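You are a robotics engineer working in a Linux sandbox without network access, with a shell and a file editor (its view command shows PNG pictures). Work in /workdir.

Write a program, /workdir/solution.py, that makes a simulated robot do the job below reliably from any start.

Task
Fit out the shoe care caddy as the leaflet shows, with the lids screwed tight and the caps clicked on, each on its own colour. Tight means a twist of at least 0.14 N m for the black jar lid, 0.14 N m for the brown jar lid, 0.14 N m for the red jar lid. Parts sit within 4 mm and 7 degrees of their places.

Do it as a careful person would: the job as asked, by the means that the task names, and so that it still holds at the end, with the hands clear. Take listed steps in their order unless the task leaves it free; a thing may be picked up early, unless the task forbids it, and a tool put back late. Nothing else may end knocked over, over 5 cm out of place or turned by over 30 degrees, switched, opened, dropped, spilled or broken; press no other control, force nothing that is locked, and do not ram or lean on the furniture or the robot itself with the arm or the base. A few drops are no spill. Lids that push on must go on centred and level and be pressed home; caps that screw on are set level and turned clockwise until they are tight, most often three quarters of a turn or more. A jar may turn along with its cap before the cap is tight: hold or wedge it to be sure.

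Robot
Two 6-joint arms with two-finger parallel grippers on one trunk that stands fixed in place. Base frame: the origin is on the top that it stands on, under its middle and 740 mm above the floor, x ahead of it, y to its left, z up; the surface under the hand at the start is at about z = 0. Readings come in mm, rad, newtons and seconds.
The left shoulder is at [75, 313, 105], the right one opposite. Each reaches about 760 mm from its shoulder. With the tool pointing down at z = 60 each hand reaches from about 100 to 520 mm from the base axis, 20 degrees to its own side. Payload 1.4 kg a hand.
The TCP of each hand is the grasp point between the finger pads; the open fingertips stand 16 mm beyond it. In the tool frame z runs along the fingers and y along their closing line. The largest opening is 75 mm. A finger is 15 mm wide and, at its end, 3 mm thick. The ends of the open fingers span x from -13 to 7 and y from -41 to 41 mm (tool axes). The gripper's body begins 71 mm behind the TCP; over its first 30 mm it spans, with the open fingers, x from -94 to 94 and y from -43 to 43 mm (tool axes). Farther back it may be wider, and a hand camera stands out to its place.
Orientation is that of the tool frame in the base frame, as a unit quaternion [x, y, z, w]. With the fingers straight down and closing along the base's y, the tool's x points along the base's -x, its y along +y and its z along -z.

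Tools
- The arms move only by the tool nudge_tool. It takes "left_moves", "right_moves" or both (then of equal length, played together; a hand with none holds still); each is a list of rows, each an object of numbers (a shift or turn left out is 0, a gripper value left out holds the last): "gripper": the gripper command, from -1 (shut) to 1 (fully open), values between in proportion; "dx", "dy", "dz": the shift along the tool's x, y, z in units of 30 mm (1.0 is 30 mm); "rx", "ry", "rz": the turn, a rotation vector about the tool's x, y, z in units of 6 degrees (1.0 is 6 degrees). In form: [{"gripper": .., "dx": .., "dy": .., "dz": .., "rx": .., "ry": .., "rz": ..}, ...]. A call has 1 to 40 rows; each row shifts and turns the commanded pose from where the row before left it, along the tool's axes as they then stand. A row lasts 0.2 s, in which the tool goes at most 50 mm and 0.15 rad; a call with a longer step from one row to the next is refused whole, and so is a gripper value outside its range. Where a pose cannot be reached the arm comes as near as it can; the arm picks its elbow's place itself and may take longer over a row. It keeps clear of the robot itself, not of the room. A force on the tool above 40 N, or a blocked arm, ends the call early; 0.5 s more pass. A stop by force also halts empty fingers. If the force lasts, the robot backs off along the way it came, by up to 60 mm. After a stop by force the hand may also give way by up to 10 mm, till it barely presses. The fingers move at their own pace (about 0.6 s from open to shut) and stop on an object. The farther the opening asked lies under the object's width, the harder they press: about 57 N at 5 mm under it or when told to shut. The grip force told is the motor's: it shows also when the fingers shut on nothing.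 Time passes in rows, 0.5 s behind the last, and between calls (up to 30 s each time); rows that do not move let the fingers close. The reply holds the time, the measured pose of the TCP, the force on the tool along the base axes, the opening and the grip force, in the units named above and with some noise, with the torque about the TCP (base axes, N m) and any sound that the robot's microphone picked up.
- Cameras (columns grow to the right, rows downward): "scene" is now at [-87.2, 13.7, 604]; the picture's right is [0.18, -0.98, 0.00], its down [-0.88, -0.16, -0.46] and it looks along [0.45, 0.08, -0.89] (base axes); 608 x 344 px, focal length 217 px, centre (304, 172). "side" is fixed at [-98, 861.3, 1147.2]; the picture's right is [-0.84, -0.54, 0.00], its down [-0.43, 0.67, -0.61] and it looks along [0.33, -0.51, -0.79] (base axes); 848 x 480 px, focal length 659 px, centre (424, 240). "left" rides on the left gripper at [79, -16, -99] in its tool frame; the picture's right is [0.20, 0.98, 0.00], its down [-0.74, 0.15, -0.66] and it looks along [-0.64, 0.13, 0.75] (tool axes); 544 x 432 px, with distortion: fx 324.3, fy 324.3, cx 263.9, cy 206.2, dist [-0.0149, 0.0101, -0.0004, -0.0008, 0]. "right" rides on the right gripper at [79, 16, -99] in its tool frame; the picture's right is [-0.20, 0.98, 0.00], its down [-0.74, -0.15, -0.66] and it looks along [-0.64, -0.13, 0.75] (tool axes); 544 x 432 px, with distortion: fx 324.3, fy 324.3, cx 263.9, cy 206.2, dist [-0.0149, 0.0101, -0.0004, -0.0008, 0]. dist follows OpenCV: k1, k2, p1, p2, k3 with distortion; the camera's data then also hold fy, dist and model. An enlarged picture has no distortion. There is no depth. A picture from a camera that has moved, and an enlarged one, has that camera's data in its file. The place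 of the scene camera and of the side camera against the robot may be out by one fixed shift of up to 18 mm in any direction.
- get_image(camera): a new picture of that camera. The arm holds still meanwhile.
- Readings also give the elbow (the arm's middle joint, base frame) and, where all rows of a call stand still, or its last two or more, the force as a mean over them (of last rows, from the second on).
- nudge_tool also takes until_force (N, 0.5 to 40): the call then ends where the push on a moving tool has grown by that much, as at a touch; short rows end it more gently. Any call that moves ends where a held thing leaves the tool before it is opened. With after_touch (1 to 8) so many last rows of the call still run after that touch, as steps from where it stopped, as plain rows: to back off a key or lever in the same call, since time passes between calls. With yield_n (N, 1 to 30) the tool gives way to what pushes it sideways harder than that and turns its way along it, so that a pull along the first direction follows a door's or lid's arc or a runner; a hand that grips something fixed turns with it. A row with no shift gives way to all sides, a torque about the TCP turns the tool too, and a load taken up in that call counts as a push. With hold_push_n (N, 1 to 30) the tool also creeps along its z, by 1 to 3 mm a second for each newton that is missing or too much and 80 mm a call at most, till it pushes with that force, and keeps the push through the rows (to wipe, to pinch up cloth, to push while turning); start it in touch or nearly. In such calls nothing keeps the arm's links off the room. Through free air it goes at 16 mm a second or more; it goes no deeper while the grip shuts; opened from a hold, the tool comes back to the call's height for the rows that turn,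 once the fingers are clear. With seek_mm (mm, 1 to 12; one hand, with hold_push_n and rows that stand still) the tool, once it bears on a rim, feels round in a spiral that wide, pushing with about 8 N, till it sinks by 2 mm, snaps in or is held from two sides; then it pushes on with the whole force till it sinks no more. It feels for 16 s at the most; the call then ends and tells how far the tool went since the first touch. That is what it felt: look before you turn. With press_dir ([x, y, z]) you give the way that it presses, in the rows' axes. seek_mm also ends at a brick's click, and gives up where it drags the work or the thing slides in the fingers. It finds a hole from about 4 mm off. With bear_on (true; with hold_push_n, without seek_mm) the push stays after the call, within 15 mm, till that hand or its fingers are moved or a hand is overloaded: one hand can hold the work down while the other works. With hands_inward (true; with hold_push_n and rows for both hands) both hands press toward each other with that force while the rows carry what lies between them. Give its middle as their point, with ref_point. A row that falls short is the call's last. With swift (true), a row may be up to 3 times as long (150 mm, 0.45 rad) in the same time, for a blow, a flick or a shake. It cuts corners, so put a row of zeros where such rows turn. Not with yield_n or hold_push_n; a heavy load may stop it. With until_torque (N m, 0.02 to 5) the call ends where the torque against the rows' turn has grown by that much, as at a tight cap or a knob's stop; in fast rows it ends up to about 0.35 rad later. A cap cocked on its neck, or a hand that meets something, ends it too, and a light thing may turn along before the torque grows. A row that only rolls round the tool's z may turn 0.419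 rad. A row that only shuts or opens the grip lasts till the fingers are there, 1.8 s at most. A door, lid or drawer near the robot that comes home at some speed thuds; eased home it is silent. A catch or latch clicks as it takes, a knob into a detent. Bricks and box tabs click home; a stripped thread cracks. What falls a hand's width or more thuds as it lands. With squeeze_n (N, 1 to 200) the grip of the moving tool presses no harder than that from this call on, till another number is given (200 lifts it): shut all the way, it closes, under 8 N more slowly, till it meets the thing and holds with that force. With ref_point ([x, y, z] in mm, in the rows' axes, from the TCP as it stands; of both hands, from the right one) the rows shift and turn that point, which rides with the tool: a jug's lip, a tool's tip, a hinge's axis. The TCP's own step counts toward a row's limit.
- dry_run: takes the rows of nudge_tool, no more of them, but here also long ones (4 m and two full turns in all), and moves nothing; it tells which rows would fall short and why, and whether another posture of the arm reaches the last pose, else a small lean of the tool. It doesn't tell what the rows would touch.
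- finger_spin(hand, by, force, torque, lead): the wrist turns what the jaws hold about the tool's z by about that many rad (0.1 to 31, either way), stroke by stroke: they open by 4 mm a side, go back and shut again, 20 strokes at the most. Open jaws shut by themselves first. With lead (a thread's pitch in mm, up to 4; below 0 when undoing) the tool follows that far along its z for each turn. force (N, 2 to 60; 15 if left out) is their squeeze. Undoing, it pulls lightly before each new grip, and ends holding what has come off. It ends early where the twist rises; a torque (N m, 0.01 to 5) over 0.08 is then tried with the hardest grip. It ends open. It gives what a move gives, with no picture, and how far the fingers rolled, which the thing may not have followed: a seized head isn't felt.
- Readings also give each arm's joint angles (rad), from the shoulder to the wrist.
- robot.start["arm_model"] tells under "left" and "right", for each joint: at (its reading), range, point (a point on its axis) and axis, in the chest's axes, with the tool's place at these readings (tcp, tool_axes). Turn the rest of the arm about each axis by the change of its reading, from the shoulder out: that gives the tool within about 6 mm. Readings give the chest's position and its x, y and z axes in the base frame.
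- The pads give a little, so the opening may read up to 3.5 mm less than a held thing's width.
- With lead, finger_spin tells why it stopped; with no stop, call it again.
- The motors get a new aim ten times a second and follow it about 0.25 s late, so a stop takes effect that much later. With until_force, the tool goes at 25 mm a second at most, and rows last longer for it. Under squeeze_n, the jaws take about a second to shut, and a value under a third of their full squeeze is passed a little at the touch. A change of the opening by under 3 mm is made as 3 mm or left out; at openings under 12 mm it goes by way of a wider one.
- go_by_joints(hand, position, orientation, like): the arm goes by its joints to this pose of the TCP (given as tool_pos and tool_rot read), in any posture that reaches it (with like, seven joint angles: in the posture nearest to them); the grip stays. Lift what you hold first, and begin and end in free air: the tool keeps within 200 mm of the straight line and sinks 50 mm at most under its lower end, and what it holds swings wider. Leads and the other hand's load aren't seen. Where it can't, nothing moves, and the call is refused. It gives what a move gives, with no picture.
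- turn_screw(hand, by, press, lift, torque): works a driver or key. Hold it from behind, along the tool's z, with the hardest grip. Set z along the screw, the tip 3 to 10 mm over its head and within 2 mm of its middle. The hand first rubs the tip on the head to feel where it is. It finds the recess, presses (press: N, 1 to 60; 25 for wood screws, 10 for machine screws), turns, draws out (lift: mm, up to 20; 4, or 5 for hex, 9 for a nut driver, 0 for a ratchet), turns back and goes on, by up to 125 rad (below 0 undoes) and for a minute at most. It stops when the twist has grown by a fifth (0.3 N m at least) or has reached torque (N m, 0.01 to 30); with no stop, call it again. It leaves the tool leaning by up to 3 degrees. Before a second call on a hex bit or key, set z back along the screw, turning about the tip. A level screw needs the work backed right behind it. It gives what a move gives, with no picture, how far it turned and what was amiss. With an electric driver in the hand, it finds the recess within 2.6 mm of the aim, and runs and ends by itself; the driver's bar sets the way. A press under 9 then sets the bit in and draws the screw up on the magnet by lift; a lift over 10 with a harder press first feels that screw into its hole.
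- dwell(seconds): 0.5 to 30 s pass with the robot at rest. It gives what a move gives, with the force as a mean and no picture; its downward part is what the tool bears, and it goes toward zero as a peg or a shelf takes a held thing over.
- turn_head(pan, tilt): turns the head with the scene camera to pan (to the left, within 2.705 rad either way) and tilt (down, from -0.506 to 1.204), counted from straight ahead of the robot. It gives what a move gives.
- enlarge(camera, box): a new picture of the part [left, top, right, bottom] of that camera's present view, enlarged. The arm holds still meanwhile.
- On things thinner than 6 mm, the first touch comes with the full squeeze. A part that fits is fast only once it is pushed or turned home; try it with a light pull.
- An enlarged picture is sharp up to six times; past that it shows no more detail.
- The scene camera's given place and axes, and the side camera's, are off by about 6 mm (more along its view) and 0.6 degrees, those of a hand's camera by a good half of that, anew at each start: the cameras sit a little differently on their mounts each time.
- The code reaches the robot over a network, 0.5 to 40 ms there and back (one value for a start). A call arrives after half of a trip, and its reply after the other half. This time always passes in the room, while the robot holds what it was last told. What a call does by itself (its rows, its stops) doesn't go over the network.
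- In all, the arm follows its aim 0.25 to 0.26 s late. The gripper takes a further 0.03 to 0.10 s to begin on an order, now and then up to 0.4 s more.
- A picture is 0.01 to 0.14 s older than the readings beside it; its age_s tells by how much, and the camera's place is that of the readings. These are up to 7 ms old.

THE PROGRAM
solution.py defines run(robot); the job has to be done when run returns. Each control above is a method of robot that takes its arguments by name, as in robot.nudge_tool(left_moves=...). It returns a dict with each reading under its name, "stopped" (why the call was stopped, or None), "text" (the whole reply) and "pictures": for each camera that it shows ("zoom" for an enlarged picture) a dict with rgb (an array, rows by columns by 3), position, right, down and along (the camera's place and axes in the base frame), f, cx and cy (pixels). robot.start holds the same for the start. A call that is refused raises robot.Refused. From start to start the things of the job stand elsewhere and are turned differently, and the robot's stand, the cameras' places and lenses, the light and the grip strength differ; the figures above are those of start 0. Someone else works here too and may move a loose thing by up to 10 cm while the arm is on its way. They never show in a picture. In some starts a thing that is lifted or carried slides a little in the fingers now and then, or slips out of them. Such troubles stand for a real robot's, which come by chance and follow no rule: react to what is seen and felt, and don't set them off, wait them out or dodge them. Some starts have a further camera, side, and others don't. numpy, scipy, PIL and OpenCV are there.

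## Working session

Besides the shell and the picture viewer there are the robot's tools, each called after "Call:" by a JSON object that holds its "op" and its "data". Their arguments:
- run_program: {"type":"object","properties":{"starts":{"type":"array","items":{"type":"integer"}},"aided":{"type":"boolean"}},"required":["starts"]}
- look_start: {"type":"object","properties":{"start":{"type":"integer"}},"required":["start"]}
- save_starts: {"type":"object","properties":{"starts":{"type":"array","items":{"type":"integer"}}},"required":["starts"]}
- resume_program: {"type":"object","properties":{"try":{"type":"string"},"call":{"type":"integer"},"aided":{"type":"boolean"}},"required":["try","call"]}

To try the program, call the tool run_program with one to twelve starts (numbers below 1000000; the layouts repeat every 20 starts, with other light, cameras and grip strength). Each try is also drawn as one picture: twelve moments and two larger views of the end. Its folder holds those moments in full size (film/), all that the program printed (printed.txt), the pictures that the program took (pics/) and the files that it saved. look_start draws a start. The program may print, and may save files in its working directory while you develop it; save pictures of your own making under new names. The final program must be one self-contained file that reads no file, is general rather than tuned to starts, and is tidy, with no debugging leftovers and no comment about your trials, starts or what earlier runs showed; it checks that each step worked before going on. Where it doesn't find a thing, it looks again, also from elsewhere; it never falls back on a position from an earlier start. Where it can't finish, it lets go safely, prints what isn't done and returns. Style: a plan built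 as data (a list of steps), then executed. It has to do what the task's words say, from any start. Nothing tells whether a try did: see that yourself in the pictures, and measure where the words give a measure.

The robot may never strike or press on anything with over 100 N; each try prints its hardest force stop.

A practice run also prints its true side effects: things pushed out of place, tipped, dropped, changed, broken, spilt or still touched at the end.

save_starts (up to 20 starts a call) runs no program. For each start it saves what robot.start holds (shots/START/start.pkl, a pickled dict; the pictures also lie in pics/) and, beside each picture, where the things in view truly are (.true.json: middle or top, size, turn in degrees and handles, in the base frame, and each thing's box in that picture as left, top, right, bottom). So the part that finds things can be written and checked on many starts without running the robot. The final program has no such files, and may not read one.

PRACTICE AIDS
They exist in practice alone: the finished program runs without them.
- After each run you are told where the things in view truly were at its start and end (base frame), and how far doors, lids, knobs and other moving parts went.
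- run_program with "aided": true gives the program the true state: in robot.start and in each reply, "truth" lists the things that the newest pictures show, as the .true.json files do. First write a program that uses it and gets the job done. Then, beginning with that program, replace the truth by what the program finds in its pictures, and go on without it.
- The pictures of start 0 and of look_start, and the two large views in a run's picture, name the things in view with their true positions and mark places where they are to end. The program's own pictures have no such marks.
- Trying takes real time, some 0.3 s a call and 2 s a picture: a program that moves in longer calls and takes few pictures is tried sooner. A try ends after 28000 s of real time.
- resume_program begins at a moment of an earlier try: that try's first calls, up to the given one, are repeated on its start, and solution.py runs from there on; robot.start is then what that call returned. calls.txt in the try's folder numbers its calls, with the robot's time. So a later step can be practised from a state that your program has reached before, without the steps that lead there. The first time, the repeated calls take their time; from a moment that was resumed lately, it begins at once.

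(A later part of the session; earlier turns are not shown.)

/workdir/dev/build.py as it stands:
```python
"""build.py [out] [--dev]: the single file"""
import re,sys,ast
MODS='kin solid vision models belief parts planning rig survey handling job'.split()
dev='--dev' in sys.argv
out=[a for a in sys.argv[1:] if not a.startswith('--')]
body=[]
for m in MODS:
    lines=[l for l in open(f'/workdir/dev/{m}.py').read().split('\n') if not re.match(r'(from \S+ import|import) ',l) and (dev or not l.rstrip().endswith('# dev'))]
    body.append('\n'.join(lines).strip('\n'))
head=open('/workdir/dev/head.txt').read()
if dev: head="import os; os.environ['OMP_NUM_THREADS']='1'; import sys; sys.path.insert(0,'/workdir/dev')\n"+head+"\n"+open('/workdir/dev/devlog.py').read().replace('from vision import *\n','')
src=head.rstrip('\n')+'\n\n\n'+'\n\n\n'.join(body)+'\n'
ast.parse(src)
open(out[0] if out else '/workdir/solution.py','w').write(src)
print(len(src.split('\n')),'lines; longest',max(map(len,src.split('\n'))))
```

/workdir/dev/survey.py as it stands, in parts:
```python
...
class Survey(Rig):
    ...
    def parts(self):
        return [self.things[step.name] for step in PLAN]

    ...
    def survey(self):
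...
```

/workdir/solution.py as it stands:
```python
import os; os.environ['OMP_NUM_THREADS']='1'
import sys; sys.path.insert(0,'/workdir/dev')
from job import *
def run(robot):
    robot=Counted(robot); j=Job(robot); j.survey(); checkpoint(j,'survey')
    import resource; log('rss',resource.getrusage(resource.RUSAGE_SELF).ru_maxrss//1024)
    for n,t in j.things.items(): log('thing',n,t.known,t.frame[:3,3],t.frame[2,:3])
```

```bash
cd /workdir && cat dev/devlog.py | head -90; python dev/build.py /tmp/final.py && python -m pyflakes /tmp/final.py 2>&1 | head; python dev/build.py --dev && python -c "import solution"
```

```text
import os, pickle, time, cv2, numpy as np
from vision import *
np.set_printoptions(precision=2,suppress=True,linewidth=200)
class D: f=None; views=0; calls=0; clock=0; t0=time.time(); on=True; truth=None
def log(*a):
    if not D.on: return
    if D.f is None: D.f=open('log.txt','a')
    print(*a,file=D.f,flush=True)
def log_call(rig,control,args,r):
    D.clock=r['clock']
    if not D.on: return
    hs=[h for h in SIDE if h+'_moves' in args or args.get('hand')==h]
    opt={k:v for k,v in args.items() if not k.endswith('_moves')}
    for a in rig.arms:
        if a.hand in hs:
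            rows=args.get(a.hand+'_moves',[]); g=[x['gripper'] for x in rows if 'gripper' in x]
            extra=[l for l in r['text'].split('\n') if l.strip() and not any(l.startswith(p) for p in('clock','left_','right_','chest','head','left joints','right joints','truth'))]
            log(f"#{D.calls} t={r['clock']:.1f} {a.hand[0]} {control[:5]} n={len(rows)} {opt or ''} {'g=%.1f'%(37.5*(1+g[0])) if g else ''} tool={a.frame[:3,3]} F={a.force} M={a.moment} w={a.opening} ff={r[a.hand+'_finger_force']}",r['stopped'] or '',' | '.join(extra)[:400])
def log_view(rig,view,picture):
    D.views+=1; view.number=D.views
    if not D.on: return
    os.makedirs('v',exist_ok=True)
    p={k:v for k,v in picture.items() if k!='rgb'}; p['png']=cv2.imencode('.png',picture['rgb'])[1]
    p['frame']=view.frame; p['things']={n:t.frame for n,t in rig.things.items() if t.known}
    p['arms']={a.hand:(a.frame,a.opening,a.reading) for a in rig.arms}
    p['truth']=D.truth
    pickle.dump(p,open(f'v/{D.views}.pkl','wb'))
    log(f"view {D.views} #{D.calls} cam={view.frame[:3,3]} f={view.f:.0f} cpu={time.process_time():.0f} wall={time.time()-D.t0:.0f}")
def log_fit(rig,view,thing,fit,blur,spread):
    if not D.on: return
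    t=twist_of(thing.frame,fit.frame); name=getattr(thing,'name',None) or thing.hand
    log(f"   fit v{view.number} {name}: share {fit.share:.2f} n {fit.count} blur {blur:.1f} d {t[:3]} {np.degrees(t[3:])} chi {np.sqrt(t@np.linalg.solve(spread,t)):.1f}")
    with open(f'v/{view.number}.fits','ab') as f: pickle.dump((name,inv(view.frame)@fit.frame,fit.share,fit.count,inv(view.frame)@thing.frame),f)
class Counted:
    """Counts the calls, as calls.txt does."""
    def __init__(s,robot): s._r=robot; s.start=robot.start; s.Refused=getattr(robot,'Refused',Exception)
    def __getattr__(s,n):
        f=getattr(s._r,n)
        def g(**k):
            D.calls+=1
            r=f(**k)
            if r.get('truth'): D.truth=r['truth']
            return r
        return g
def checkpoint(job,tag):
    if not D.on: return
    os.makedirs('ck',exist_ok=True)
    robot=job.robot; job.robot=None
    pickle.dump((job,D.calls,D.views),open(f'ck/{D.calls}.pkl','wb')); job.robot=robot
    log(f'=== checkpoint {D.calls} {tag}')
def restore(robot,run,call):
    import glob
    job,D.calls,D.views=pickle.load(open(glob.glob(f'/workdir/runs/{run}*/ck/{call}.pkl')[0],'rb'))
    job.robot=Counted(robot)
    return job
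def refresh(job):
    import survey,belief,parts
    S={n:s for n,s,*_ in survey.FURNISHINGS}
    for n,t in job.things.items():
        if n in S: t.shape=S[n]
    for st in parts.PLAN:
        new=parts.Part(belief.Belief(),st); t=job.things[st.name]
        for k,v in new.__dict__.items():
            if k in('shape','step','kind','seat','skin') or k not in t.__dict__: setattr(t,k,v)
    for t in job.things.values(): t.__dict__.setdefault('done',False)
    new=type(job)(job.robot)
    for k,v in new.__dict__.items():
        if k not in job.__dict__: setattr(job,k,v)
    for a,b in zip(job.arms,new.arms):
        for k,v in b.__dict__.items():
            if k not in a.__dict__: setattr(a,k,v)
    return job
def log_truth(*names):
    if not D.truth: return
    T=D.truth['things'] if isinstance(D.truth,dict) else D.truth
    log('   truth',[{k:v for k,v in t.items() if k not in('box','size')} for t in T if any(n in t['name'] for n in names)])
def log_spring(arm,poses):
    if D.on and poses and np.linalg.norm(arm.force)+10*np.linalg.norm(arm.moment)>4:
        with open('spring.pkl','ab') as f: pickle.dump((arm.hand,inverse(arm.hand,poses[-1]),arm.q,arm.force,arm.moment),f)
def truth_of(key):
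    if not D.truth: return ''
    T=D.truth['things'] if isinstance(D.truth,dict) else D.truth
    return ' '.join(f"{t['centre']} y{t['yaw']:.0f} t{t['tilt']}" for t in T if key in t['name'] and 'daub' not in t['name'])
2252 lines; longest 128
python3.13: No module named pyflakes
2360 lines; longest 275
```

Call:
{"op": "run_program", "data": {"starts": [1,3,4,9,13,15,16,17,18,19], "aided": true}}

```text
start 1: the program crashed; ended at 114 s after 35 calls; force stops 0; side effects: none; picture: runs/037_start1/film.png
truly, at the start (base frame, mm): shoe care caddy middle [251.0, 55.0, 25.0], turned 170.0 degrees; slotted divider middle [387.0, 333.0, 29.0], turned -90.0 degrees; slotted divider middle [332.0, 333.0, 29.0], turned -90.0 degrees; handle panel middle [442.0, 333.0, 66.0], turned -90.0 degrees; black dauber middle [265.0, 368.0, 64.0], turned -90.0 degrees; brown dauber middle [265.0, 298.0, 64.0], turned -90.0 degrees; red dauber middle [265.0, 438.0, 64.0], turned -90.0 degrees; shoe horn middle [265.0, 233.0, 64.0], turned -90.0 degrees; black polish jar middle [342.0, -215.0, 31.0], turned -93.0 degrees; brown polish jar middle [338.0, -298.0, 31.0], turned -93.0 degrees; red polish jar middle [333.0, -381.0, 31.0], turned -93.0 degrees; white cleaner bottle middle [397.0, -324.0, 55.0], turned -115.0 degrees; blue gloss bottle middle [430.0, -414.0, 55.0], turned 160.0 degrees; black jar lid middle [230.0, -298.0, 16.0], turned -135.0 degrees; brown jar lid middle [250.0, -376.0, 16.0], turned -93.0 degrees; red jar lid middle [259.0, -211.0, 16.0], turned -93.0 degrees
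truly, at the end (base frame, mm): shoe care caddy middle [251.0, 55.0, 25.0], turned 170.0 degrees; slotted divider middle [387.0, 333.0, 29.0], turned -90.0 degrees; slotted divider middle [332.0, 333.0, 29.0], turned -90.0 degrees; handle panel middle [442.0, 333.0, 66.0], turned -90.0 degrees; black dauber middle [265.0, 368.0, 64.0], turned -90.0 degrees; brown dauber middle [265.0, 298.0, 64.0], turned -90.0 degrees; red dauber middle [265.0, 438.0, 64.0], turned -90.0 degrees; shoe horn middle [265.0, 233.0, 64.0], turned -90.0 degrees; black polish jar middle [342.0, -215.0, 31.0], turned -93.0 degrees; brown polish jar middle [338.0, -298.0, 31.0], turned -93.0 degrees; red polish jar middle [333.0, -381.0, 31.0], turned -93.0 degrees; white cleaner bottle middle [397.0, -324.0, 55.0], turned -115.0 degrees; blue gloss bottle middle [430.0, -414.0, 55.0], turned 160.0 degrees; black jar lid middle [230.0, -298.0, 16.0], turned -135.0 degrees; brown jar lid middle [250.0, -376.0, 16.0], turned -93.0 degrees; red jar lid middle [259.0, -211.0, 16.0], turned -93.0 degrees
Traceback (most recent call last):
  File "solution.py", line 2351, in run
    checkpoint(job, 'survey')  # dev
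    ~~~~~~~~~~^^^^^^^^^^^^^^^
  File "solution.py", line 67, in checkpoint
    pickle.dump((job,D.calls,D.views),open(f'ck/{D.calls}.pkl','wb')); job.robot=robot
    ~~~~~~~~~~~^^^^^^^^^^^^^^^^^^^^^^^^^^^^^^^^^^^^^^^^^^^^^^^^^^^^^^
_pickle.PicklingError: Can't pickle <class '<run_path>.Job'>: import of module '<run_path>' failed

start 3: the program crashed; ended at 116 s after 35 calls; force stops 0; side effects: none; picture: runs/037_start3/film.png
truly, at the start (base frame, mm): shoe care caddy middle [259.0, 124.0, 25.0], turned 173.0 degrees; slotted divider middle [379.0, 438.0, 29.0], turned -91.0 degrees; slotted divider middle [324.0, 439.0, 29.0], turned -91.0 degrees; handle panel middle [434.0, 438.0, 66.0], turned -91.0 degrees; black dauber middle [257.0, 474.0, 64.0], turned -91.0 degrees; brown dauber middle [256.0, 404.0, 64.0], turned -91.0 degrees; red dauber middle [258.0, 544.0, 64.0], turned -91.0 degrees; shoe horn middle [256.0, 339.0, 64.0], turned -91.0 degrees; black polish jar middle [346.0, -96.0, 31.0], turned -66.0 degrees; brown polish jar middle [337.0, -195.0, 31.0], turned -93.0 degrees; red polish jar middle [333.0, -277.0, 31.0], turned -93.0 degrees; white cleaner bottle middle [421.0, -229.0, 55.0], turned -93.0 degrees; blue gloss bottle middle [417.0, -289.0, 55.0], turned -93.0 degrees; black jar lid middle [255.0, -190.0, 16.0], turned -93.0 degrees; brown jar lid middle [250.0, -273.0, 16.0], turned -93.0 degrees; red jar lid middle [225.0, -103.0, 16.0], turned -74.0 degrees
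truly, at the end (base frame, mm): shoe care caddy middle [259.0, 124.0, 25.0], turned 173.0 degrees; slotted divider middle [379.0, 438.0, 29.0], turned -91.0 degrees; slotted divider middle [324.0, 439.0, 29.0], turned -91.0 degrees; handle panel middle [434.0, 438.0, 66.0], turned -91.0 degrees; black dauber middle [257.0, 474.0, 64.0], turned -91.0 degrees; brown dauber middle [256.0, 404.0, 64.0], turned -91.0 degrees; red dauber middle [258.0, 544.0, 64.0], turned -91.0 degrees; shoe horn middle [256.0, 339.0, 64.0], turned -91.0 degrees; black polish jar middle [346.0, -96.0, 31.0], turned -66.0 degrees; brown polish jar middle [337.0, -195.0, 31.0], turned -93.0 degrees; red polish jar middle [333.0, -277.0, 31.0], turned -93.0 degrees; white cleaner bottle middle [421.0, -229.0, 55.0], turned -93.0 degrees; blue gloss bottle middle [417.0, -289.0, 55.0], turned -93.0 degrees; black jar lid middle [255.0, -190.0, 16.0], turned -93.0 degrees; brown jar lid middle [250.0, -273.0, 16.0], turned -93.0 degrees; red jar lid middle [225.0, -103.0, 16.0], turned -74.0 degrees
Traceback (most recent call last):
  File "solution.py", line 2351, in run
    checkpoint(job, 'survey')  # dev
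    ~~~~~~~~~~^^^^^^^^^^^^^^^
  File "solution.py", line 67, in checkpoint
    pickle.dump((job,D.calls,D.views),open(f'ck/{D.calls}.pkl','wb')); job.robot=robot
    ~~~~~~~~~~~^^^^^^^^^^^^^^^^^^^^^^^^^^^^^^^^^^^^^^^^^^^^^^^^^^^^^^
_pickle.PicklingError: Can't pickle <class '<run_path>.Job'>: import of module '<run_path>' failed

start 4: the program crashed; ended at 110 s after 33 calls; force stops 0; side effects: none; picture: runs/037_start4/film.png
truly, at the start (base frame, mm): shoe care caddy middle [281.0, 137.0, 25.0], turned 176.0 degrees; slotted divider middle [387.0, 433.0, 29.0], turned -90.0 degrees; slotted divider middle [332.0, 433.0, 29.0], turned -90.0 degrees; handle panel middle [442.0, 433.0, 66.0], turned -90.0 degrees; black dauber middle [265.0, 468.0, 64.0], turned -90.0 degrees; brown dauber middle [265.0, 398.0, 64.0], turned -90.0 degrees; red dauber middle [265.0, 538.0, 64.0], turned -90.0 degrees; shoe horn middle [265.0, 333.0, 64.0], turned -90.0 degrees; black polish jar middle [358.0, -122.0, 31.0], turned -123.0 degrees; brown polish jar middle [347.0, -195.0, 31.0], turned -90.0 degrees; red polish jar middle [347.0, -278.0, 31.0], turned -90.0 degrees; white cleaner bottle middle [432.0, -225.0, 55.0], turned -90.0 degrees; blue gloss bottle middle [521.0, -307.0, 15.0], turned 89.0 degrees; black jar lid middle [264.0, -195.0, 16.0], turned -90.0 degrees; brown jar lid middle [244.0, -273.0, 16.0], turned 11.0 degrees; red jar lid middle [229.0, -114.0, 16.0], turned 71.0 degrees
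truly, at the end (base frame, mm): shoe care caddy middle [281.0, 137.0, 25.0], turned 176.0 degrees; slotted divider middle [387.0, 433.0, 29.0], turned -90.0 degrees; slotted divider middle [332.0, 433.0, 29.0], turned -90.0 degrees; handle panel middle [442.0, 433.0, 66.0], turned -90.0 degrees; black dauber middle [265.0, 468.0, 64.0], turned -90.0 degrees; brown dauber middle [265.0, 398.0, 64.0], turned -90.0 degrees; red dauber middle [265.0, 538.0, 64.0], turned -90.0 degrees; shoe horn middle [265.0, 333.0, 64.0], turned -90.0 degrees; black polish jar middle [358.0, -122.0, 31.0], turned -123.0 degrees; brown polish jar middle [347.0, -195.0, 31.0], turned -90.0 degrees; red polish jar middle [347.0, -278.0, 31.0], turned -90.0 degrees; white cleaner bottle middle [432.0, -225.0, 55.0], turned -90.0 degrees; blue gloss bottle middle [521.0, -307.0, 15.0], turned 89.0 degrees; black jar lid middle [264.0, -195.0, 16.0], turned -90.0 degrees; brown jar lid middle [244.0, -273.0, 16.0], turned 11.0 degrees; red jar lid middle [229.0, -114.0, 16.0], turned 71.0 degrees
Traceback (most recent call last):
  File "solution.py", line 2351, in run
    checkpoint(job, 'survey')  # dev
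    ~~~~~~~~~~^^^^^^^^^^^^^^^
  File "solution.py", line 67, in checkpoint
    pickle.dump((job,D.calls,D.views),open(f'ck/{D.calls}.pkl','wb')); job.robot=robot
    ~~~~~~~~~~~^^^^^^^^^^^^^^^^^^^^^^^^^^^^^^^^^^^^^^^^^^^^^^^^^^^^^^
_pickle.PicklingError: Can't pickle <class '<run_path>.Job'>: import of module '<run_path>' failed

start 9: the program crashed; ended at 112 s after 35 calls; force stops 0; side effects: none; picture: runs/037_start9/film.png
truly, at the start (base frame, mm): shoe care caddy middle [330.0, 59.0, 25.0], turned -177.0 degrees; slotted divider middle [386.0, 441.0, 29.0], turned -89.0 degrees; slotted divider middle [331.0, 440.0, 29.0], turned -89.0 degrees; handle panel middle [441.0, 443.0, 66.0], turned -89.0 degrees; black dauber middle [263.0, 473.0, 64.0], turned -89.0 degrees; brown dauber middle [265.0, 403.0, 64.0], turned -89.0 degrees; red dauber middle [262.0, 543.0, 64.0], turned -89.0 degrees; shoe horn middle [267.0, 338.0, 64.0], turned -89.0 degrees; black polish jar middle [340.0, -115.0, 31.0], turned -89.0 degrees; brown polish jar middle [341.0, -198.0, 31.0], turned -89.0 degrees; red polish jar middle [357.0, -287.0, 31.0], turned -44.0 degrees; white cleaner bottle middle [516.0, -228.0, 15.0], turned 92.0 degrees; blue gloss bottle middle [427.0, -287.0, 55.0], turned -89.0 degrees; black jar lid middle [258.0, -200.0, 16.0], turned -89.0 degrees; brown jar lid middle [259.0, -283.0, 16.0], turned -89.0 degrees; red jar lid middle [242.0, -122.0, 16.0], turned 7.0 degrees
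truly, at the end (base frame, mm): shoe care caddy middle [330.0, 59.0, 25.0], turned -177.0 degrees; slotted divider middle [386.0, 441.0, 29.0], turned -89.0 degrees; slotted divider middle [331.0, 440.0, 29.0], turned -89.0 degrees; handle panel middle [441.0, 443.0, 66.0], turned -89.0 degrees; black dauber middle [263.0, 473.0, 64.0], turned -89.0 degrees; brown dauber middle [265.0, 403.0, 64.0], turned -89.0 degrees; red dauber middle [262.0, 543.0, 64.0], turned -89.0 degrees; shoe horn middle [267.0, 338.0, 64.0], turned -89.0 degrees; black polish jar middle [340.0, -115.0, 31.0], turned -89.0 degrees; brown polish jar middle [341.0, -198.0, 31.0], turned -89.0 degrees; red polish jar middle [357.0, -287.0, 31.0], turned -44.0 degrees; white cleaner bottle middle [516.0, -228.0, 15.0], turned 92.0 degrees; blue gloss bottle middle [427.0, -287.0, 55.0], turned -89.0 degrees; black jar lid middle [258.0, -200.0, 16.0], turned -89.0 degrees; brown jar lid middle [259.0, -283.0, 16.0], turned -89.0 degrees; red jar lid middle [242.0, -122.0, 16.0], turned 7.0 degrees
Traceback (most recent call last):
  File "solution.py", line 2351, in run
    checkpoint(job, 'survey')  # dev
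    ~~~~~~~~~~^^^^^^^^^^^^^^^
  File "solution.py", line 67, in checkpoint
    pickle.dump((job,D.calls,D.views),open(f'ck/{D.calls}.pkl','wb')); job.robot=robot
    ~~~~~~~~~~~^^^^^^^^^^^^^^^^^^^^^^^^^^^^^^^^^^^^^^^^^^^^^^^^^^^^^^
_pickle.PicklingError: Can't pickle <class '<run_path>.Job'>: import of module '<run_path>' failed

start 13: the program crashed; ended at 115 s after 37 calls; force stops 0; side effects: none; picture: runs/037_start13/film.png
truly, at the start (base frame, mm): shoe care caddy middle [312.0, 24.0, 25.0], turned -13.0 degrees; slotted divider middle [387.0, 333.0, 29.0], turned -90.0 degrees; slotted divider middle [332.0, 333.0, 29.0], turned -90.0 degrees; handle panel middle [442.0, 333.0, 66.0], turned -90.0 degrees; black dauber middle [265.0, 368.0, 64.0], turned -90.0 degrees; brown dauber middle [265.0, 298.0, 64.0], turned -90.0 degrees; red dauber middle [265.0, 438.0, 64.0], turned -90.0 degrees; shoe horn middle [265.0, 233.0, 64.0], turned -90.0 degrees; black polish jar middle [357.0, -159.0, 28.0], turned 135.0 degrees; brown polish jar middle [347.0, -295.0, 31.0], turned -90.0 degrees; red polish jar middle [483.0, -396.0, 28.0], turned 37.0 degrees; white cleaner bottle middle [432.0, -325.0, 55.0], turned -90.0 degrees; blue gloss bottle middle [404.0, -386.0, 55.0], turned 79.0 degrees; black jar lid middle [225.0, -307.0, 15.0], turned -170.0 degrees; brown jar lid middle [264.0, -378.0, 16.0], turned -90.0 degrees; red jar lid middle [224.0, -199.0, 15.0], turned 5.0 degrees
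truly, at the end (base frame, mm): shoe care caddy middle [312.0, 24.0, 25.0], turned -13.0 degrees; slotted divider middle [387.0, 333.0, 29.0], turned -90.0 degrees; slotted divider middle [332.0, 333.0, 29.0], turned -90.0 degrees; handle panel middle [442.0, 333.0, 66.0], turned -90.0 degrees; black dauber middle [265.0, 368.0, 64.0], turned -90.0 degrees; brown dauber middle [265.0, 298.0, 64.0], turned -90.0 degrees; red dauber middle [265.0, 438.0, 64.0], turned -90.0 degrees; shoe horn middle [265.0, 233.0, 64.0], turned -90.0 degrees; black polish jar middle [357.0, -159.0, 28.0], turned 135.0 degrees; brown polish jar middle [347.0, -295.0, 31.0], turned -90.0 degrees; red polish jar middle [483.0, -396.0, 28.0], turned 37.0 degrees; white cleaner bottle middle [432.0, -325.0, 55.0], turned -90.0 degrees; blue gloss bottle middle [404.0, -386.0, 55.0], turned 79.0 degrees; black jar lid middle [225.0, -307.0, 15.0], turned -170.0 degrees; brown jar lid middle [264.0, -378.0, 16.0], turned -90.0 degrees; red jar lid middle [224.0, -199.0, 15.0], turned 5.0 degrees
Traceback (most recent call last):
  File "solution.py", line 2351, in run
    checkpoint(job, 'survey')  # dev
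    ~~~~~~~~~~^^^^^^^^^^^^^^^
  File "solution.py", line 67, in checkpoint
    pickle.dump((job,D.calls,D.views),open(f'ck/{D.calls}.pkl','wb')); job.robot=robot
    ~~~~~~~~~~~^^^^^^^^^^^^^^^^^^^^^^^^^^^^^^^^^^^^^^^^^^^^^^^^^^^^^^
_pickle.PicklingError: Can't pickle <class '<run_path>.Job'>: import of module '<run_path>' failed

start 15: the program crashed; ended at 124 s after 37 calls; force stops 0; side effects: none; picture: runs/037_start15/film.png
truly, at the start (base frame, mm): shoe care caddy middle [253.0, 68.0, 25.0], turned 177.0 degrees; slotted divider middle [390.0, 340.0, 29.0], turned -88.0 degrees; slotted divider middle [335.0, 338.0, 29.0], turned -88.0 degrees; handle panel middle [445.0, 342.0, 66.0], turned -88.0 degrees; black dauber middle [267.0, 371.0, 64.0], turned -88.0 degrees; brown dauber middle [269.0, 301.0, 64.0], turned -88.0 degrees; red dauber middle [265.0, 441.0, 64.0], turned -88.0 degrees; shoe horn middle [272.0, 236.0, 64.0], turned -88.0 degrees; black polish jar middle [336.0, -197.0, 31.0], turned -87.0 degrees; brown polish jar middle [359.0, -291.0, 31.0], turned -61.0 degrees; red polish jar middle [345.0, -363.0, 31.0], turned -87.0 degrees; white cleaner bottle middle [427.0, -305.0, 55.0], turned -87.0 degrees; blue gloss bottle middle [443.0, -358.0, 55.0], turned 122.0 degrees; black jar lid middle [217.0, -291.0, 15.0], turned -163.0 degrees; brown jar lid middle [272.0, -392.0, 16.0], turned -4.0 degrees; red jar lid middle [233.0, -197.0, 16.0], turned -151.0 degrees
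truly, at the end (base frame, mm): shoe care caddy middle [253.0, 68.0, 25.0], turned 177.0 degrees; slotted divider middle [390.0, 340.0, 29.0], turned -88.0 degrees; slotted divider middle [335.0, 338.0, 29.0], turned -88.0 degrees; handle panel middle [445.0, 342.0, 66.0], turned -88.0 degrees; black dauber middle [267.0, 371.0, 64.0], turned -88.0 degrees; brown dauber middle [269.0, 301.0, 64.0], turned -88.0 degrees; red dauber middle [265.0, 441.0, 64.0], turned -88.0 degrees; shoe horn middle [272.0, 236.0, 64.0], turned -88.0 degrees; black polish jar middle [336.0, -197.0, 31.0], turned -87.0 degrees; brown polish jar middle [359.0, -291.0, 31.0], turned -61.0 degrees; red polish jar middle [345.0, -363.0, 31.0], turned -87.0 degrees; white cleaner bottle middle [427.0, -305.0, 55.0], turned -87.0 degrees; blue gloss bottle middle [443.0, -358.0, 55.0], turned 122.0 degrees; black jar lid middle [217.0, -291.0, 15.0], turned -163.0 degrees; brown jar lid middle [272.0, -392.0, 16.0], turned -4.0 degrees; red jar lid middle [233.0, -197.0, 16.0], turned -151.0 degrees
Traceback (most recent call last):
  File "solution.py", line 2351, in run
    checkpoint(job, 'survey')  # dev
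    ~~~~~~~~~~^^^^^^^^^^^^^^^
  File "solution.py", line 67, in checkpoint
    pickle.dump((job,D.calls,D.views),open(f'ck/{D.calls}.pkl','wb')); job.robot=robot
    ~~~~~~~~~~~^^^^^^^^^^^^^^^^^^^^^^^^^^^^^^^^^^^^^^^^^^^^^^^^^^^^^^
_pickle.PicklingError: Can't pickle <class '<run_path>.Job'>: import of module '<run_path>' failed

start 16: the program crashed; ended at 128 s after 36 calls; force stops 0; side effects: none; picture: runs/037_start16/film.png
truly, at the start (base frame, mm): shoe care caddy middle [268.0, 111.0, 25.0], turned -91.0 degrees; slotted divider middle [377.0, 432.0, 29.0], turned -91.0 degrees; slotted divider middle [322.0, 433.0, 29.0], turned -91.0 degrees; handle panel middle [432.0, 432.0, 66.0], turned -91.0 degrees; black dauber middle [255.0, 469.0, 64.0], turned -91.0 degrees; brown dauber middle [254.0, 399.0, 64.0], turned -91.0 degrees; red dauber middle [256.0, 539.0, 64.0], turned -91.0 degrees; shoe horn middle [253.0, 334.0, 64.0], turned -91.0 degrees; black polish jar middle [347.0, -112.0, 31.0], turned -90.0 degrees; brown polish jar middle [347.0, -195.0, 31.0], turned -90.0 degrees; red polish jar middle [347.0, -278.0, 31.0], turned -90.0 degrees; white cleaner bottle middle [432.0, -225.0, 55.0], turned -90.0 degrees; blue gloss bottle middle [421.0, -311.0, 55.0], turned 66.0 degrees; black jar lid middle [273.0, -196.0, 16.0], turned -115.0 degrees; brown jar lid middle [234.0, -292.0, 16.0], turned 134.0 degrees; red jar lid middle [245.0, -95.0, 16.0], turned 49.0 degrees
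truly, at the end (base frame, mm): shoe care caddy middle [268.0, 111.0, 25.0], turned -91.0 degrees; slotted divider middle [377.0, 432.0, 29.0], turned -91.0 degrees; slotted divider middle [322.0, 433.0, 29.0], turned -91.0 degrees; handle panel middle [432.0, 432.0, 66.0], turned -91.0 degrees; black dauber middle [255.0, 469.0, 64.0], turned -91.0 degrees; brown dauber middle [254.0, 399.0, 64.0], turned -91.0 degrees; red dauber middle [256.0, 539.0, 64.0], turned -91.0 degrees; shoe horn middle [253.0, 334.0, 64.0], turned -91.0 degrees; black polish jar middle [347.0, -112.0, 31.0], turned -90.0 degrees; brown polish jar middle [347.0, -195.0, 31.0], turned -90.0 degrees; red polish jar middle [347.0, -278.0, 31.0], turned -90.0 degrees; white cleaner bottle middle [432.0, -225.0, 55.0], turned -90.0 degrees; blue gloss bottle middle [421.0, -311.0, 55.0], turned 66.0 degrees; black jar lid middle [273.0, -196.0, 16.0], turned -115.0 degrees; brown jar lid middle [234.0, -292.0, 16.0], turned 134.0 degrees; red jar lid middle [245.0, -95.0, 16.0], turned 49.0 degrees
Traceback (most recent call last):
  File "solution.py", line 2351, in run
    checkpoint(job, 'survey')  # dev
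    ~~~~~~~~~~^^^^^^^^^^^^^^^
  File "solution.py", line 67, in checkpoint
    pickle.dump((job,D.calls,D.views),open(f'ck/{D.calls}.pkl','wb')); job.robot=robot
    ~~~~~~~~~~~^^^^^^^^^^^^^^^^^^^^^^^^^^^^^^^^^^^^^^^^^^^^^^^^^^^^^^
_pickle.PicklingError: Can't pickle <class '<run_path>.Job'>: import of module '<run_path>' failed

start 17: the program crashed; ended at 116 s after 35 calls; force stops 0; side effects: none; picture: runs/037_start17/film.png
truly, at the start (base frame, mm): shoe care caddy middle [306.0, 92.0, 25.0], turned 166.0 degrees; slotted divider middle [403.0, 421.0, 29.0], turned -96.0 degrees; slotted divider middle [349.0, 427.0, 29.0], turned -96.0 degrees; handle panel middle [458.0, 415.0, 66.0], turned -96.0 degrees; black dauber middle [286.0, 469.0, 64.0], turned -96.0 degrees; brown dauber middle [278.0, 400.0, 64.0], turned -96.0 degrees; red dauber middle [294.0, 539.0, 64.0], turned -96.0 degrees; shoe horn middle [271.0, 335.0, 64.0], turned -96.0 degrees; black polish jar middle [347.0, -112.0, 31.0], turned -90.0 degrees; brown polish jar middle [347.0, -195.0, 31.0], turned -90.0 degrees; red polish jar middle [347.0, -278.0, 31.0], turned -90.0 degrees; white cleaner bottle middle [514.0, -216.0, 15.0], turned 90.0 degrees; blue gloss bottle middle [406.0, -281.0, 55.0], turned 33.0 degrees; black jar lid middle [267.0, -228.0, 16.0], turned -38.0 degrees; brown jar lid middle [240.0, -310.0, 13.0], turned 97.0 degrees; red jar lid middle [264.0, -112.0, 16.0], turned -90.0 degrees
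truly, at the end (base frame, mm): shoe care caddy middle [306.0, 92.0, 25.0], turned 166.0 degrees; slotted divider middle [403.0, 421.0, 29.0], turned -96.0 degrees; slotted divider middle [349.0, 427.0, 29.0], turned -96.0 degrees; handle panel middle [458.0, 415.0, 66.0], turned -96.0 degrees; black dauber middle [286.0, 469.0, 64.0], turned -96.0 degrees; brown dauber middle [278.0, 400.0, 64.0], turned -96.0 degrees; red dauber middle [294.0, 539.0, 64.0], turned -96.0 degrees; shoe horn middle [271.0, 335.0, 64.0], turned -96.0 degrees; black polish jar middle [347.0, -112.0, 31.0], turned -90.0 degrees; brown polish jar middle [347.0, -195.0, 31.0], turned -90.0 degrees; red polish jar middle [347.0, -278.0, 31.0], turned -90.0 degrees; white cleaner bottle middle [514.0, -216.0, 15.0], turned 90.0 degrees; blue gloss bottle middle [406.0, -281.0, 55.0], turned 33.0 degrees; black jar lid middle [267.0, -228.0, 16.0], turned -38.0 degrees; brown jar lid middle [240.0, -310.0, 13.0], turned 97.0 degrees; red jar lid middle [264.0, -112.0, 16.0], turned -90.0 degrees
Traceback (most recent call last):
  File "solution.py", line 2351, in run
    checkpoint(job, 'survey')  # dev
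    ~~~~~~~~~~^^^^^^^^^^^^^^^
  File "solution.py", line 67, in checkpoint
    pickle.dump((job,D.calls,D.views),open(f'ck/{D.calls}.pkl','wb')); job.robot=robot
    ~~~~~~~~~~~^^^^^^^^^^^^^^^^^^^^^^^^^^^^^^^^^^^^^^^^^^^^^^^^^^^^^^
_pickle.PicklingError: Can't pickle <class '<run_path>.Job'>: import of module '<run_path>' failed

start 18: the program crashed; ended at 114 s after 35 calls; force stops 0; side effects: none; picture: runs/037_start18/film.png
truly, at the start (base frame, mm): shoe care caddy middle [279.0, 155.0, 25.0], turned -92.0 degrees; slotted divider middle [337.0, 483.0, 29.0], turned -90.0 degrees; slotted divider middle [282.0, 483.0, 29.0], turned -90.0 degrees; handle panel middle [392.0, 483.0, 66.0], turned -90.0 degrees; black dauber middle [215.0, 518.0, 64.0], turned -90.0 degrees; brown dauber middle [215.0, 448.0, 64.0], turned -90.0 degrees; red dauber middle [215.0, 588.0, 64.0], turned -90.0 degrees; shoe horn middle [215.0, 383.0, 64.0], turned -90.0 degrees; black polish jar middle [305.0, -45.0, 31.0], turned -163.0 degrees; brown polish jar middle [297.0, -145.0, 31.0], turned -90.0 degrees; red polish jar middle [297.0, -228.0, 31.0], turned -90.0 degrees; white cleaner bottle middle [382.0, -175.0, 55.0], turned -90.0 degrees; blue gloss bottle middle [469.0, -277.0, 15.0], turned 88.0 degrees; black jar lid middle [169.0, -146.0, 14.0], turned 178.0 degrees; brown jar lid middle [197.0, -228.0, 16.0], turned -44.0 degrees; red jar lid middle [214.0, -62.0, 16.0], turned -90.0 degrees
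truly, at the end (base frame, mm): shoe care caddy middle [279.0, 155.0, 25.0], turned -92.0 degrees; slotted divider middle [337.0, 483.0, 29.0], turned -90.0 degrees; slotted divider middle [282.0, 483.0, 29.0], turned -90.0 degrees; handle panel middle [392.0, 483.0, 66.0], turned -90.0 degrees; black dauber middle [215.0, 518.0, 64.0], turned -90.0 degrees; brown dauber middle [215.0, 448.0, 64.0], turned -90.0 degrees; red dauber middle [215.0, 588.0, 64.0], turned -90.0 degrees; shoe horn middle [215.0, 383.0, 64.0], turned -90.0 degrees; black polish jar middle [305.0, -45.0, 31.0], turned -163.0 degrees; brown polish jar middle [297.0, -145.0, 31.0], turned -90.0 degrees; red polish jar middle [297.0, -228.0, 31.0], turned -90.0 degrees; white cleaner bottle middle [382.0, -175.0, 55.0], turned -90.0 degrees; blue gloss bottle middle [469.0, -277.0, 15.0], turned 88.0 degrees; black jar lid middle [169.0, -146.0, 14.0], turned 178.0 degrees; brown jar lid middle [197.0, -228.0, 16.0], turned -44.0 degrees; red jar lid middle [214.0, -62.0, 16.0], turned -90.0 degrees
Traceback (most recent call last):
  File "solution.py", line 2351, in run
    checkpoint(job, 'survey')  # dev
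    ~~~~~~~~~~^^^^^^^^^^^^^^^
  File "solution.py", line 67, in checkpoint
    pickle.dump((job,D.calls,D.views),open(f'ck/{D.calls}.pkl','wb')); job.robot=robot
    ~~~~~~~~~~~^^^^^^^^^^^^^^^^^^^^^^^^^^^^^^^^^^^^^^^^^^^^^^^^^^^^^^
_pickle.PicklingError: Can't pickle <class '<run_path>.Job'>: import of module '<run_path>' failed

start 19: the program crashed; ended at 113 s after 35 calls; force stops 0; side effects: none; picture: runs/037_start19/film.png
truly, at the start (base frame, mm): shoe care caddy middle [259.0, 116.0, 25.0], turned -176.0 degrees; slotted divider middle [395.0, 425.0, 29.0], turned -94.0 degrees; slotted divider middle [340.0, 429.0, 29.0], turned -94.0 degrees; handle panel middle [449.0, 421.0, 66.0], turned -94.0 degrees; black dauber middle [275.0, 468.0, 64.0], turned -94.0 degrees; brown dauber middle [270.0, 398.0, 64.0], turned -94.0 degrees; red dauber middle [280.0, 538.0, 64.0], turned -94.0 degrees; shoe horn middle [266.0, 333.0, 64.0], turned -94.0 degrees; black polish jar middle [348.0, -114.0, 31.0], turned -98.0 degrees; brown polish jar middle [355.0, -196.0, 31.0], turned -97.0 degrees; red polish jar middle [357.0, -276.0, 31.0], turned 42.0 degrees; white cleaner bottle middle [436.0, -236.0, 55.0], turned -97.0 degrees; blue gloss bottle middle [429.0, -295.0, 55.0], turned -97.0 degrees; black jar lid middle [273.0, -186.0, 16.0], turned -97.0 degrees; brown jar lid middle [263.0, -268.0, 16.0], turned -97.0 degrees; red jar lid middle [258.0, -87.0, 16.0], turned -56.0 degrees
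truly, at the end (base frame, mm): shoe care caddy middle [259.0, 116.0, 25.0], turned -176.0 degrees; slotted divider middle [395.0, 425.0, 29.0], turned -94.0 degrees; slotted divider middle [340.0, 429.0, 29.0], turned -94.0 degrees; handle panel middle [449.0, 421.0, 66.0], turned -94.0 degrees; black dauber middle [275.0, 468.0, 64.0], turned -94.0 degrees; brown dauber middle [270.0, 398.0, 64.0], turned -94.0 degrees; red dauber middle [280.0, 538.0, 64.0], turned -94.0 degrees; shoe horn middle [266.0, 333.0, 64.0], turned -94.0 degrees; black polish jar middle [348.0, -114.0, 31.0], turned -98.0 degrees; brown polish jar middle [355.0, -196.0, 31.0], turned -97.0 degrees; red polish jar middle [357.0, -276.0, 31.0], turned 42.0 degrees; white cleaner bottle middle [436.0, -236.0, 55.0], turned -97.0 degrees; blue gloss bottle middle [429.0, -295.0, 55.0], turned -97.0 degrees; black jar lid middle [273.0, -186.0, 16.0], turned -97.0 degrees; brown jar lid middle [263.0, -268.0, 16.0], turned -97.0 degrees; red jar lid middle [258.0, -87.0, 16.0], turned -56.0 degrees
Traceback (most recent call last):
  File "solution.py", line 2351, in run
    checkpoint(job, 'survey')  # dev
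    ~~~~~~~~~~^^^^^^^^^^^^^^^
  File "solution.py", line 67, in checkpoint
    pickle.dump((job,D.calls,D.views),open(f'ck/{D.calls}.pkl','wb')); job.robot=robot
    ~~~~~~~~~~~^^^^^^^^^^^^^^^^^^^^^^^^^^^^^^^^^^^^^^^^^^^^^^^^^^^^^^
_pickle.PicklingError: Can't pickle <class '<run_path>.Job'>: import of module '<run_path>' failed
```

```bash
cd /workdir && cat > dev/freeze <<'E'
#!/bin/bash
rm -rf /workdir/frozen; mkdir /workdir/frozen; cd /workdir/dev
cp kin.py solid.py vision.py models.py belief.py parts.py planning.py rig.py survey.py handling.py job.py devlog.py /workdir/frozen/
sed 's#/workdir/dev#/workdir/frozen#' stub.txt > /workdir/solution.py
E
chmod +x dev/freeze; dev/freeze; cat solution.py; for s in 1 13 18; do grep -h "opinion\|doubted" runs/037_start$s/log.txt | sed 's/np.float64//g; s/array//g' | cut -c1-220; echo; done; du -sh runs; df -h /workdir | tail -1
```

```text
import os; os.environ['OMP_NUM_THREADS']='1'
import sys; sys.path.insert(0,'/workdir/frozen')
from job import *
   opinion black jar [(0.74, 0.72, ([-0., -0.,  1.]))]
   opinion brown jar [(0.76, 0.76, ([-0., -0.,  1.]))]
   opinion white bottle [(0.8, 0.83, ([-0., -0.,  1.]))]
   opinion black lid [(0.7, 0.41, ([-0., -0.,  1.]))]
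   opinion red lid [(0.68, 0.75, ([-0., -0.,  1.]))]
   opinion white cap [(0.8, 0.62, ([ 0.,  1., -0.])), (0.8, 0.56, ([-0.,  1.,  0.]))]
   opinion red jar [(0.77, 0.79, ([-0.,  0.,  1.]))]
   opinion blue bottle [(0.62, 0.75, ([-0.,  0.,  1.])), (0.42, 0.44, ([ 0.04,  0.99, -0.12]))]
   opinion brown lid [(0.62, 0.78, ([0., 0., 1.]))]
   opinion blue cap [(0.72, 0.59, ([0., 0., 1.])), (0.44, 0.5, ([-0., -0., -1.]))]

   opinion black jar [(0.75, 0.73, ([-0.01, -0.26,  0.97]))]
   opinion brown jar [(0.69, 0.79, ([-0.,  0.,  1.]))]
   opinion red lid [(0.8, 0.79, ([0.32, 0.05, 0.94]))]
   opinion white cap [(0.69, 0.84, ([ 0., -0.,  1.])), (0.59, 0.84, ([ 0., -0.,  1.])), (0.48, 0.83, ([ 0.,  0., -1.]))]
   opinion red jar [(0.55, 0.78, ([-0.25,  0.01,  0.97]))]
   opinion white bottle [(0.76, 0.87, ([-0., -0.,  1.]))]
   opinion blue bottle [(0.49, 0.47, ([-0., -0.,  1.])), (0.46, 0.14, ([-0.,  1., -0.])), (0.37, 0.08, ([-0.,  1., -0.]))]
   opinion brown lid [(0.54, 0.49, ([-0., -0.,  1.]))]
   opinion blue cap [(0.73, 0.73, ([-0.,  0.,  1.])), (0.64, 0.39, ([-0.,  1., -0.])), (0.46, 0.61, ([ 0.,  0., -1.])), (0.46, 0.59, ([0., 1., 0.]))]

   opinion black jar [(0.72, 0.73, ([ 0., -0.,  1.]))]
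   opinion brown jar [(0.7, 0.71, ([0., 0., 1.]))]
   opinion red lid [(0.62, 0.71, ([-0.,  0.,  1.]))]
   opinion white cap [(0.81, 0.67, ([ 0., -0.,  1.]))]
   opinion blue cap [(0.71, 0.65, ([ 0., -0.,  1.])), (0.64, 0.37, ([-0.,  1., -0.])), (0.63, 0.26, ([-0.,  1., -0.])), (0.46, 0.55, ([ 0.,  0., -1.]))]
   opinion red jar [(0.7, 0.74, ([-0., -0.,  1.]))]
   opinion white bottle [(0.79, 0.71, ([ 0., -0.,  1.]))]
   opinion blue bottle [(0.52, 0.54, ([-0.,  1.,  0.]))]
   opinion brown lid [(0.6, 0.46, ([-0., -0.,  1.])), (0.37, 0.17, ([-0.03,  0.94, -0.34]))]
   opinion black lid [(0.78, 0.79, ([0.22, 0.03, 0.97]))]

1.8G	runs
/dev/vda        252G  3.4G   78G   5% /
```

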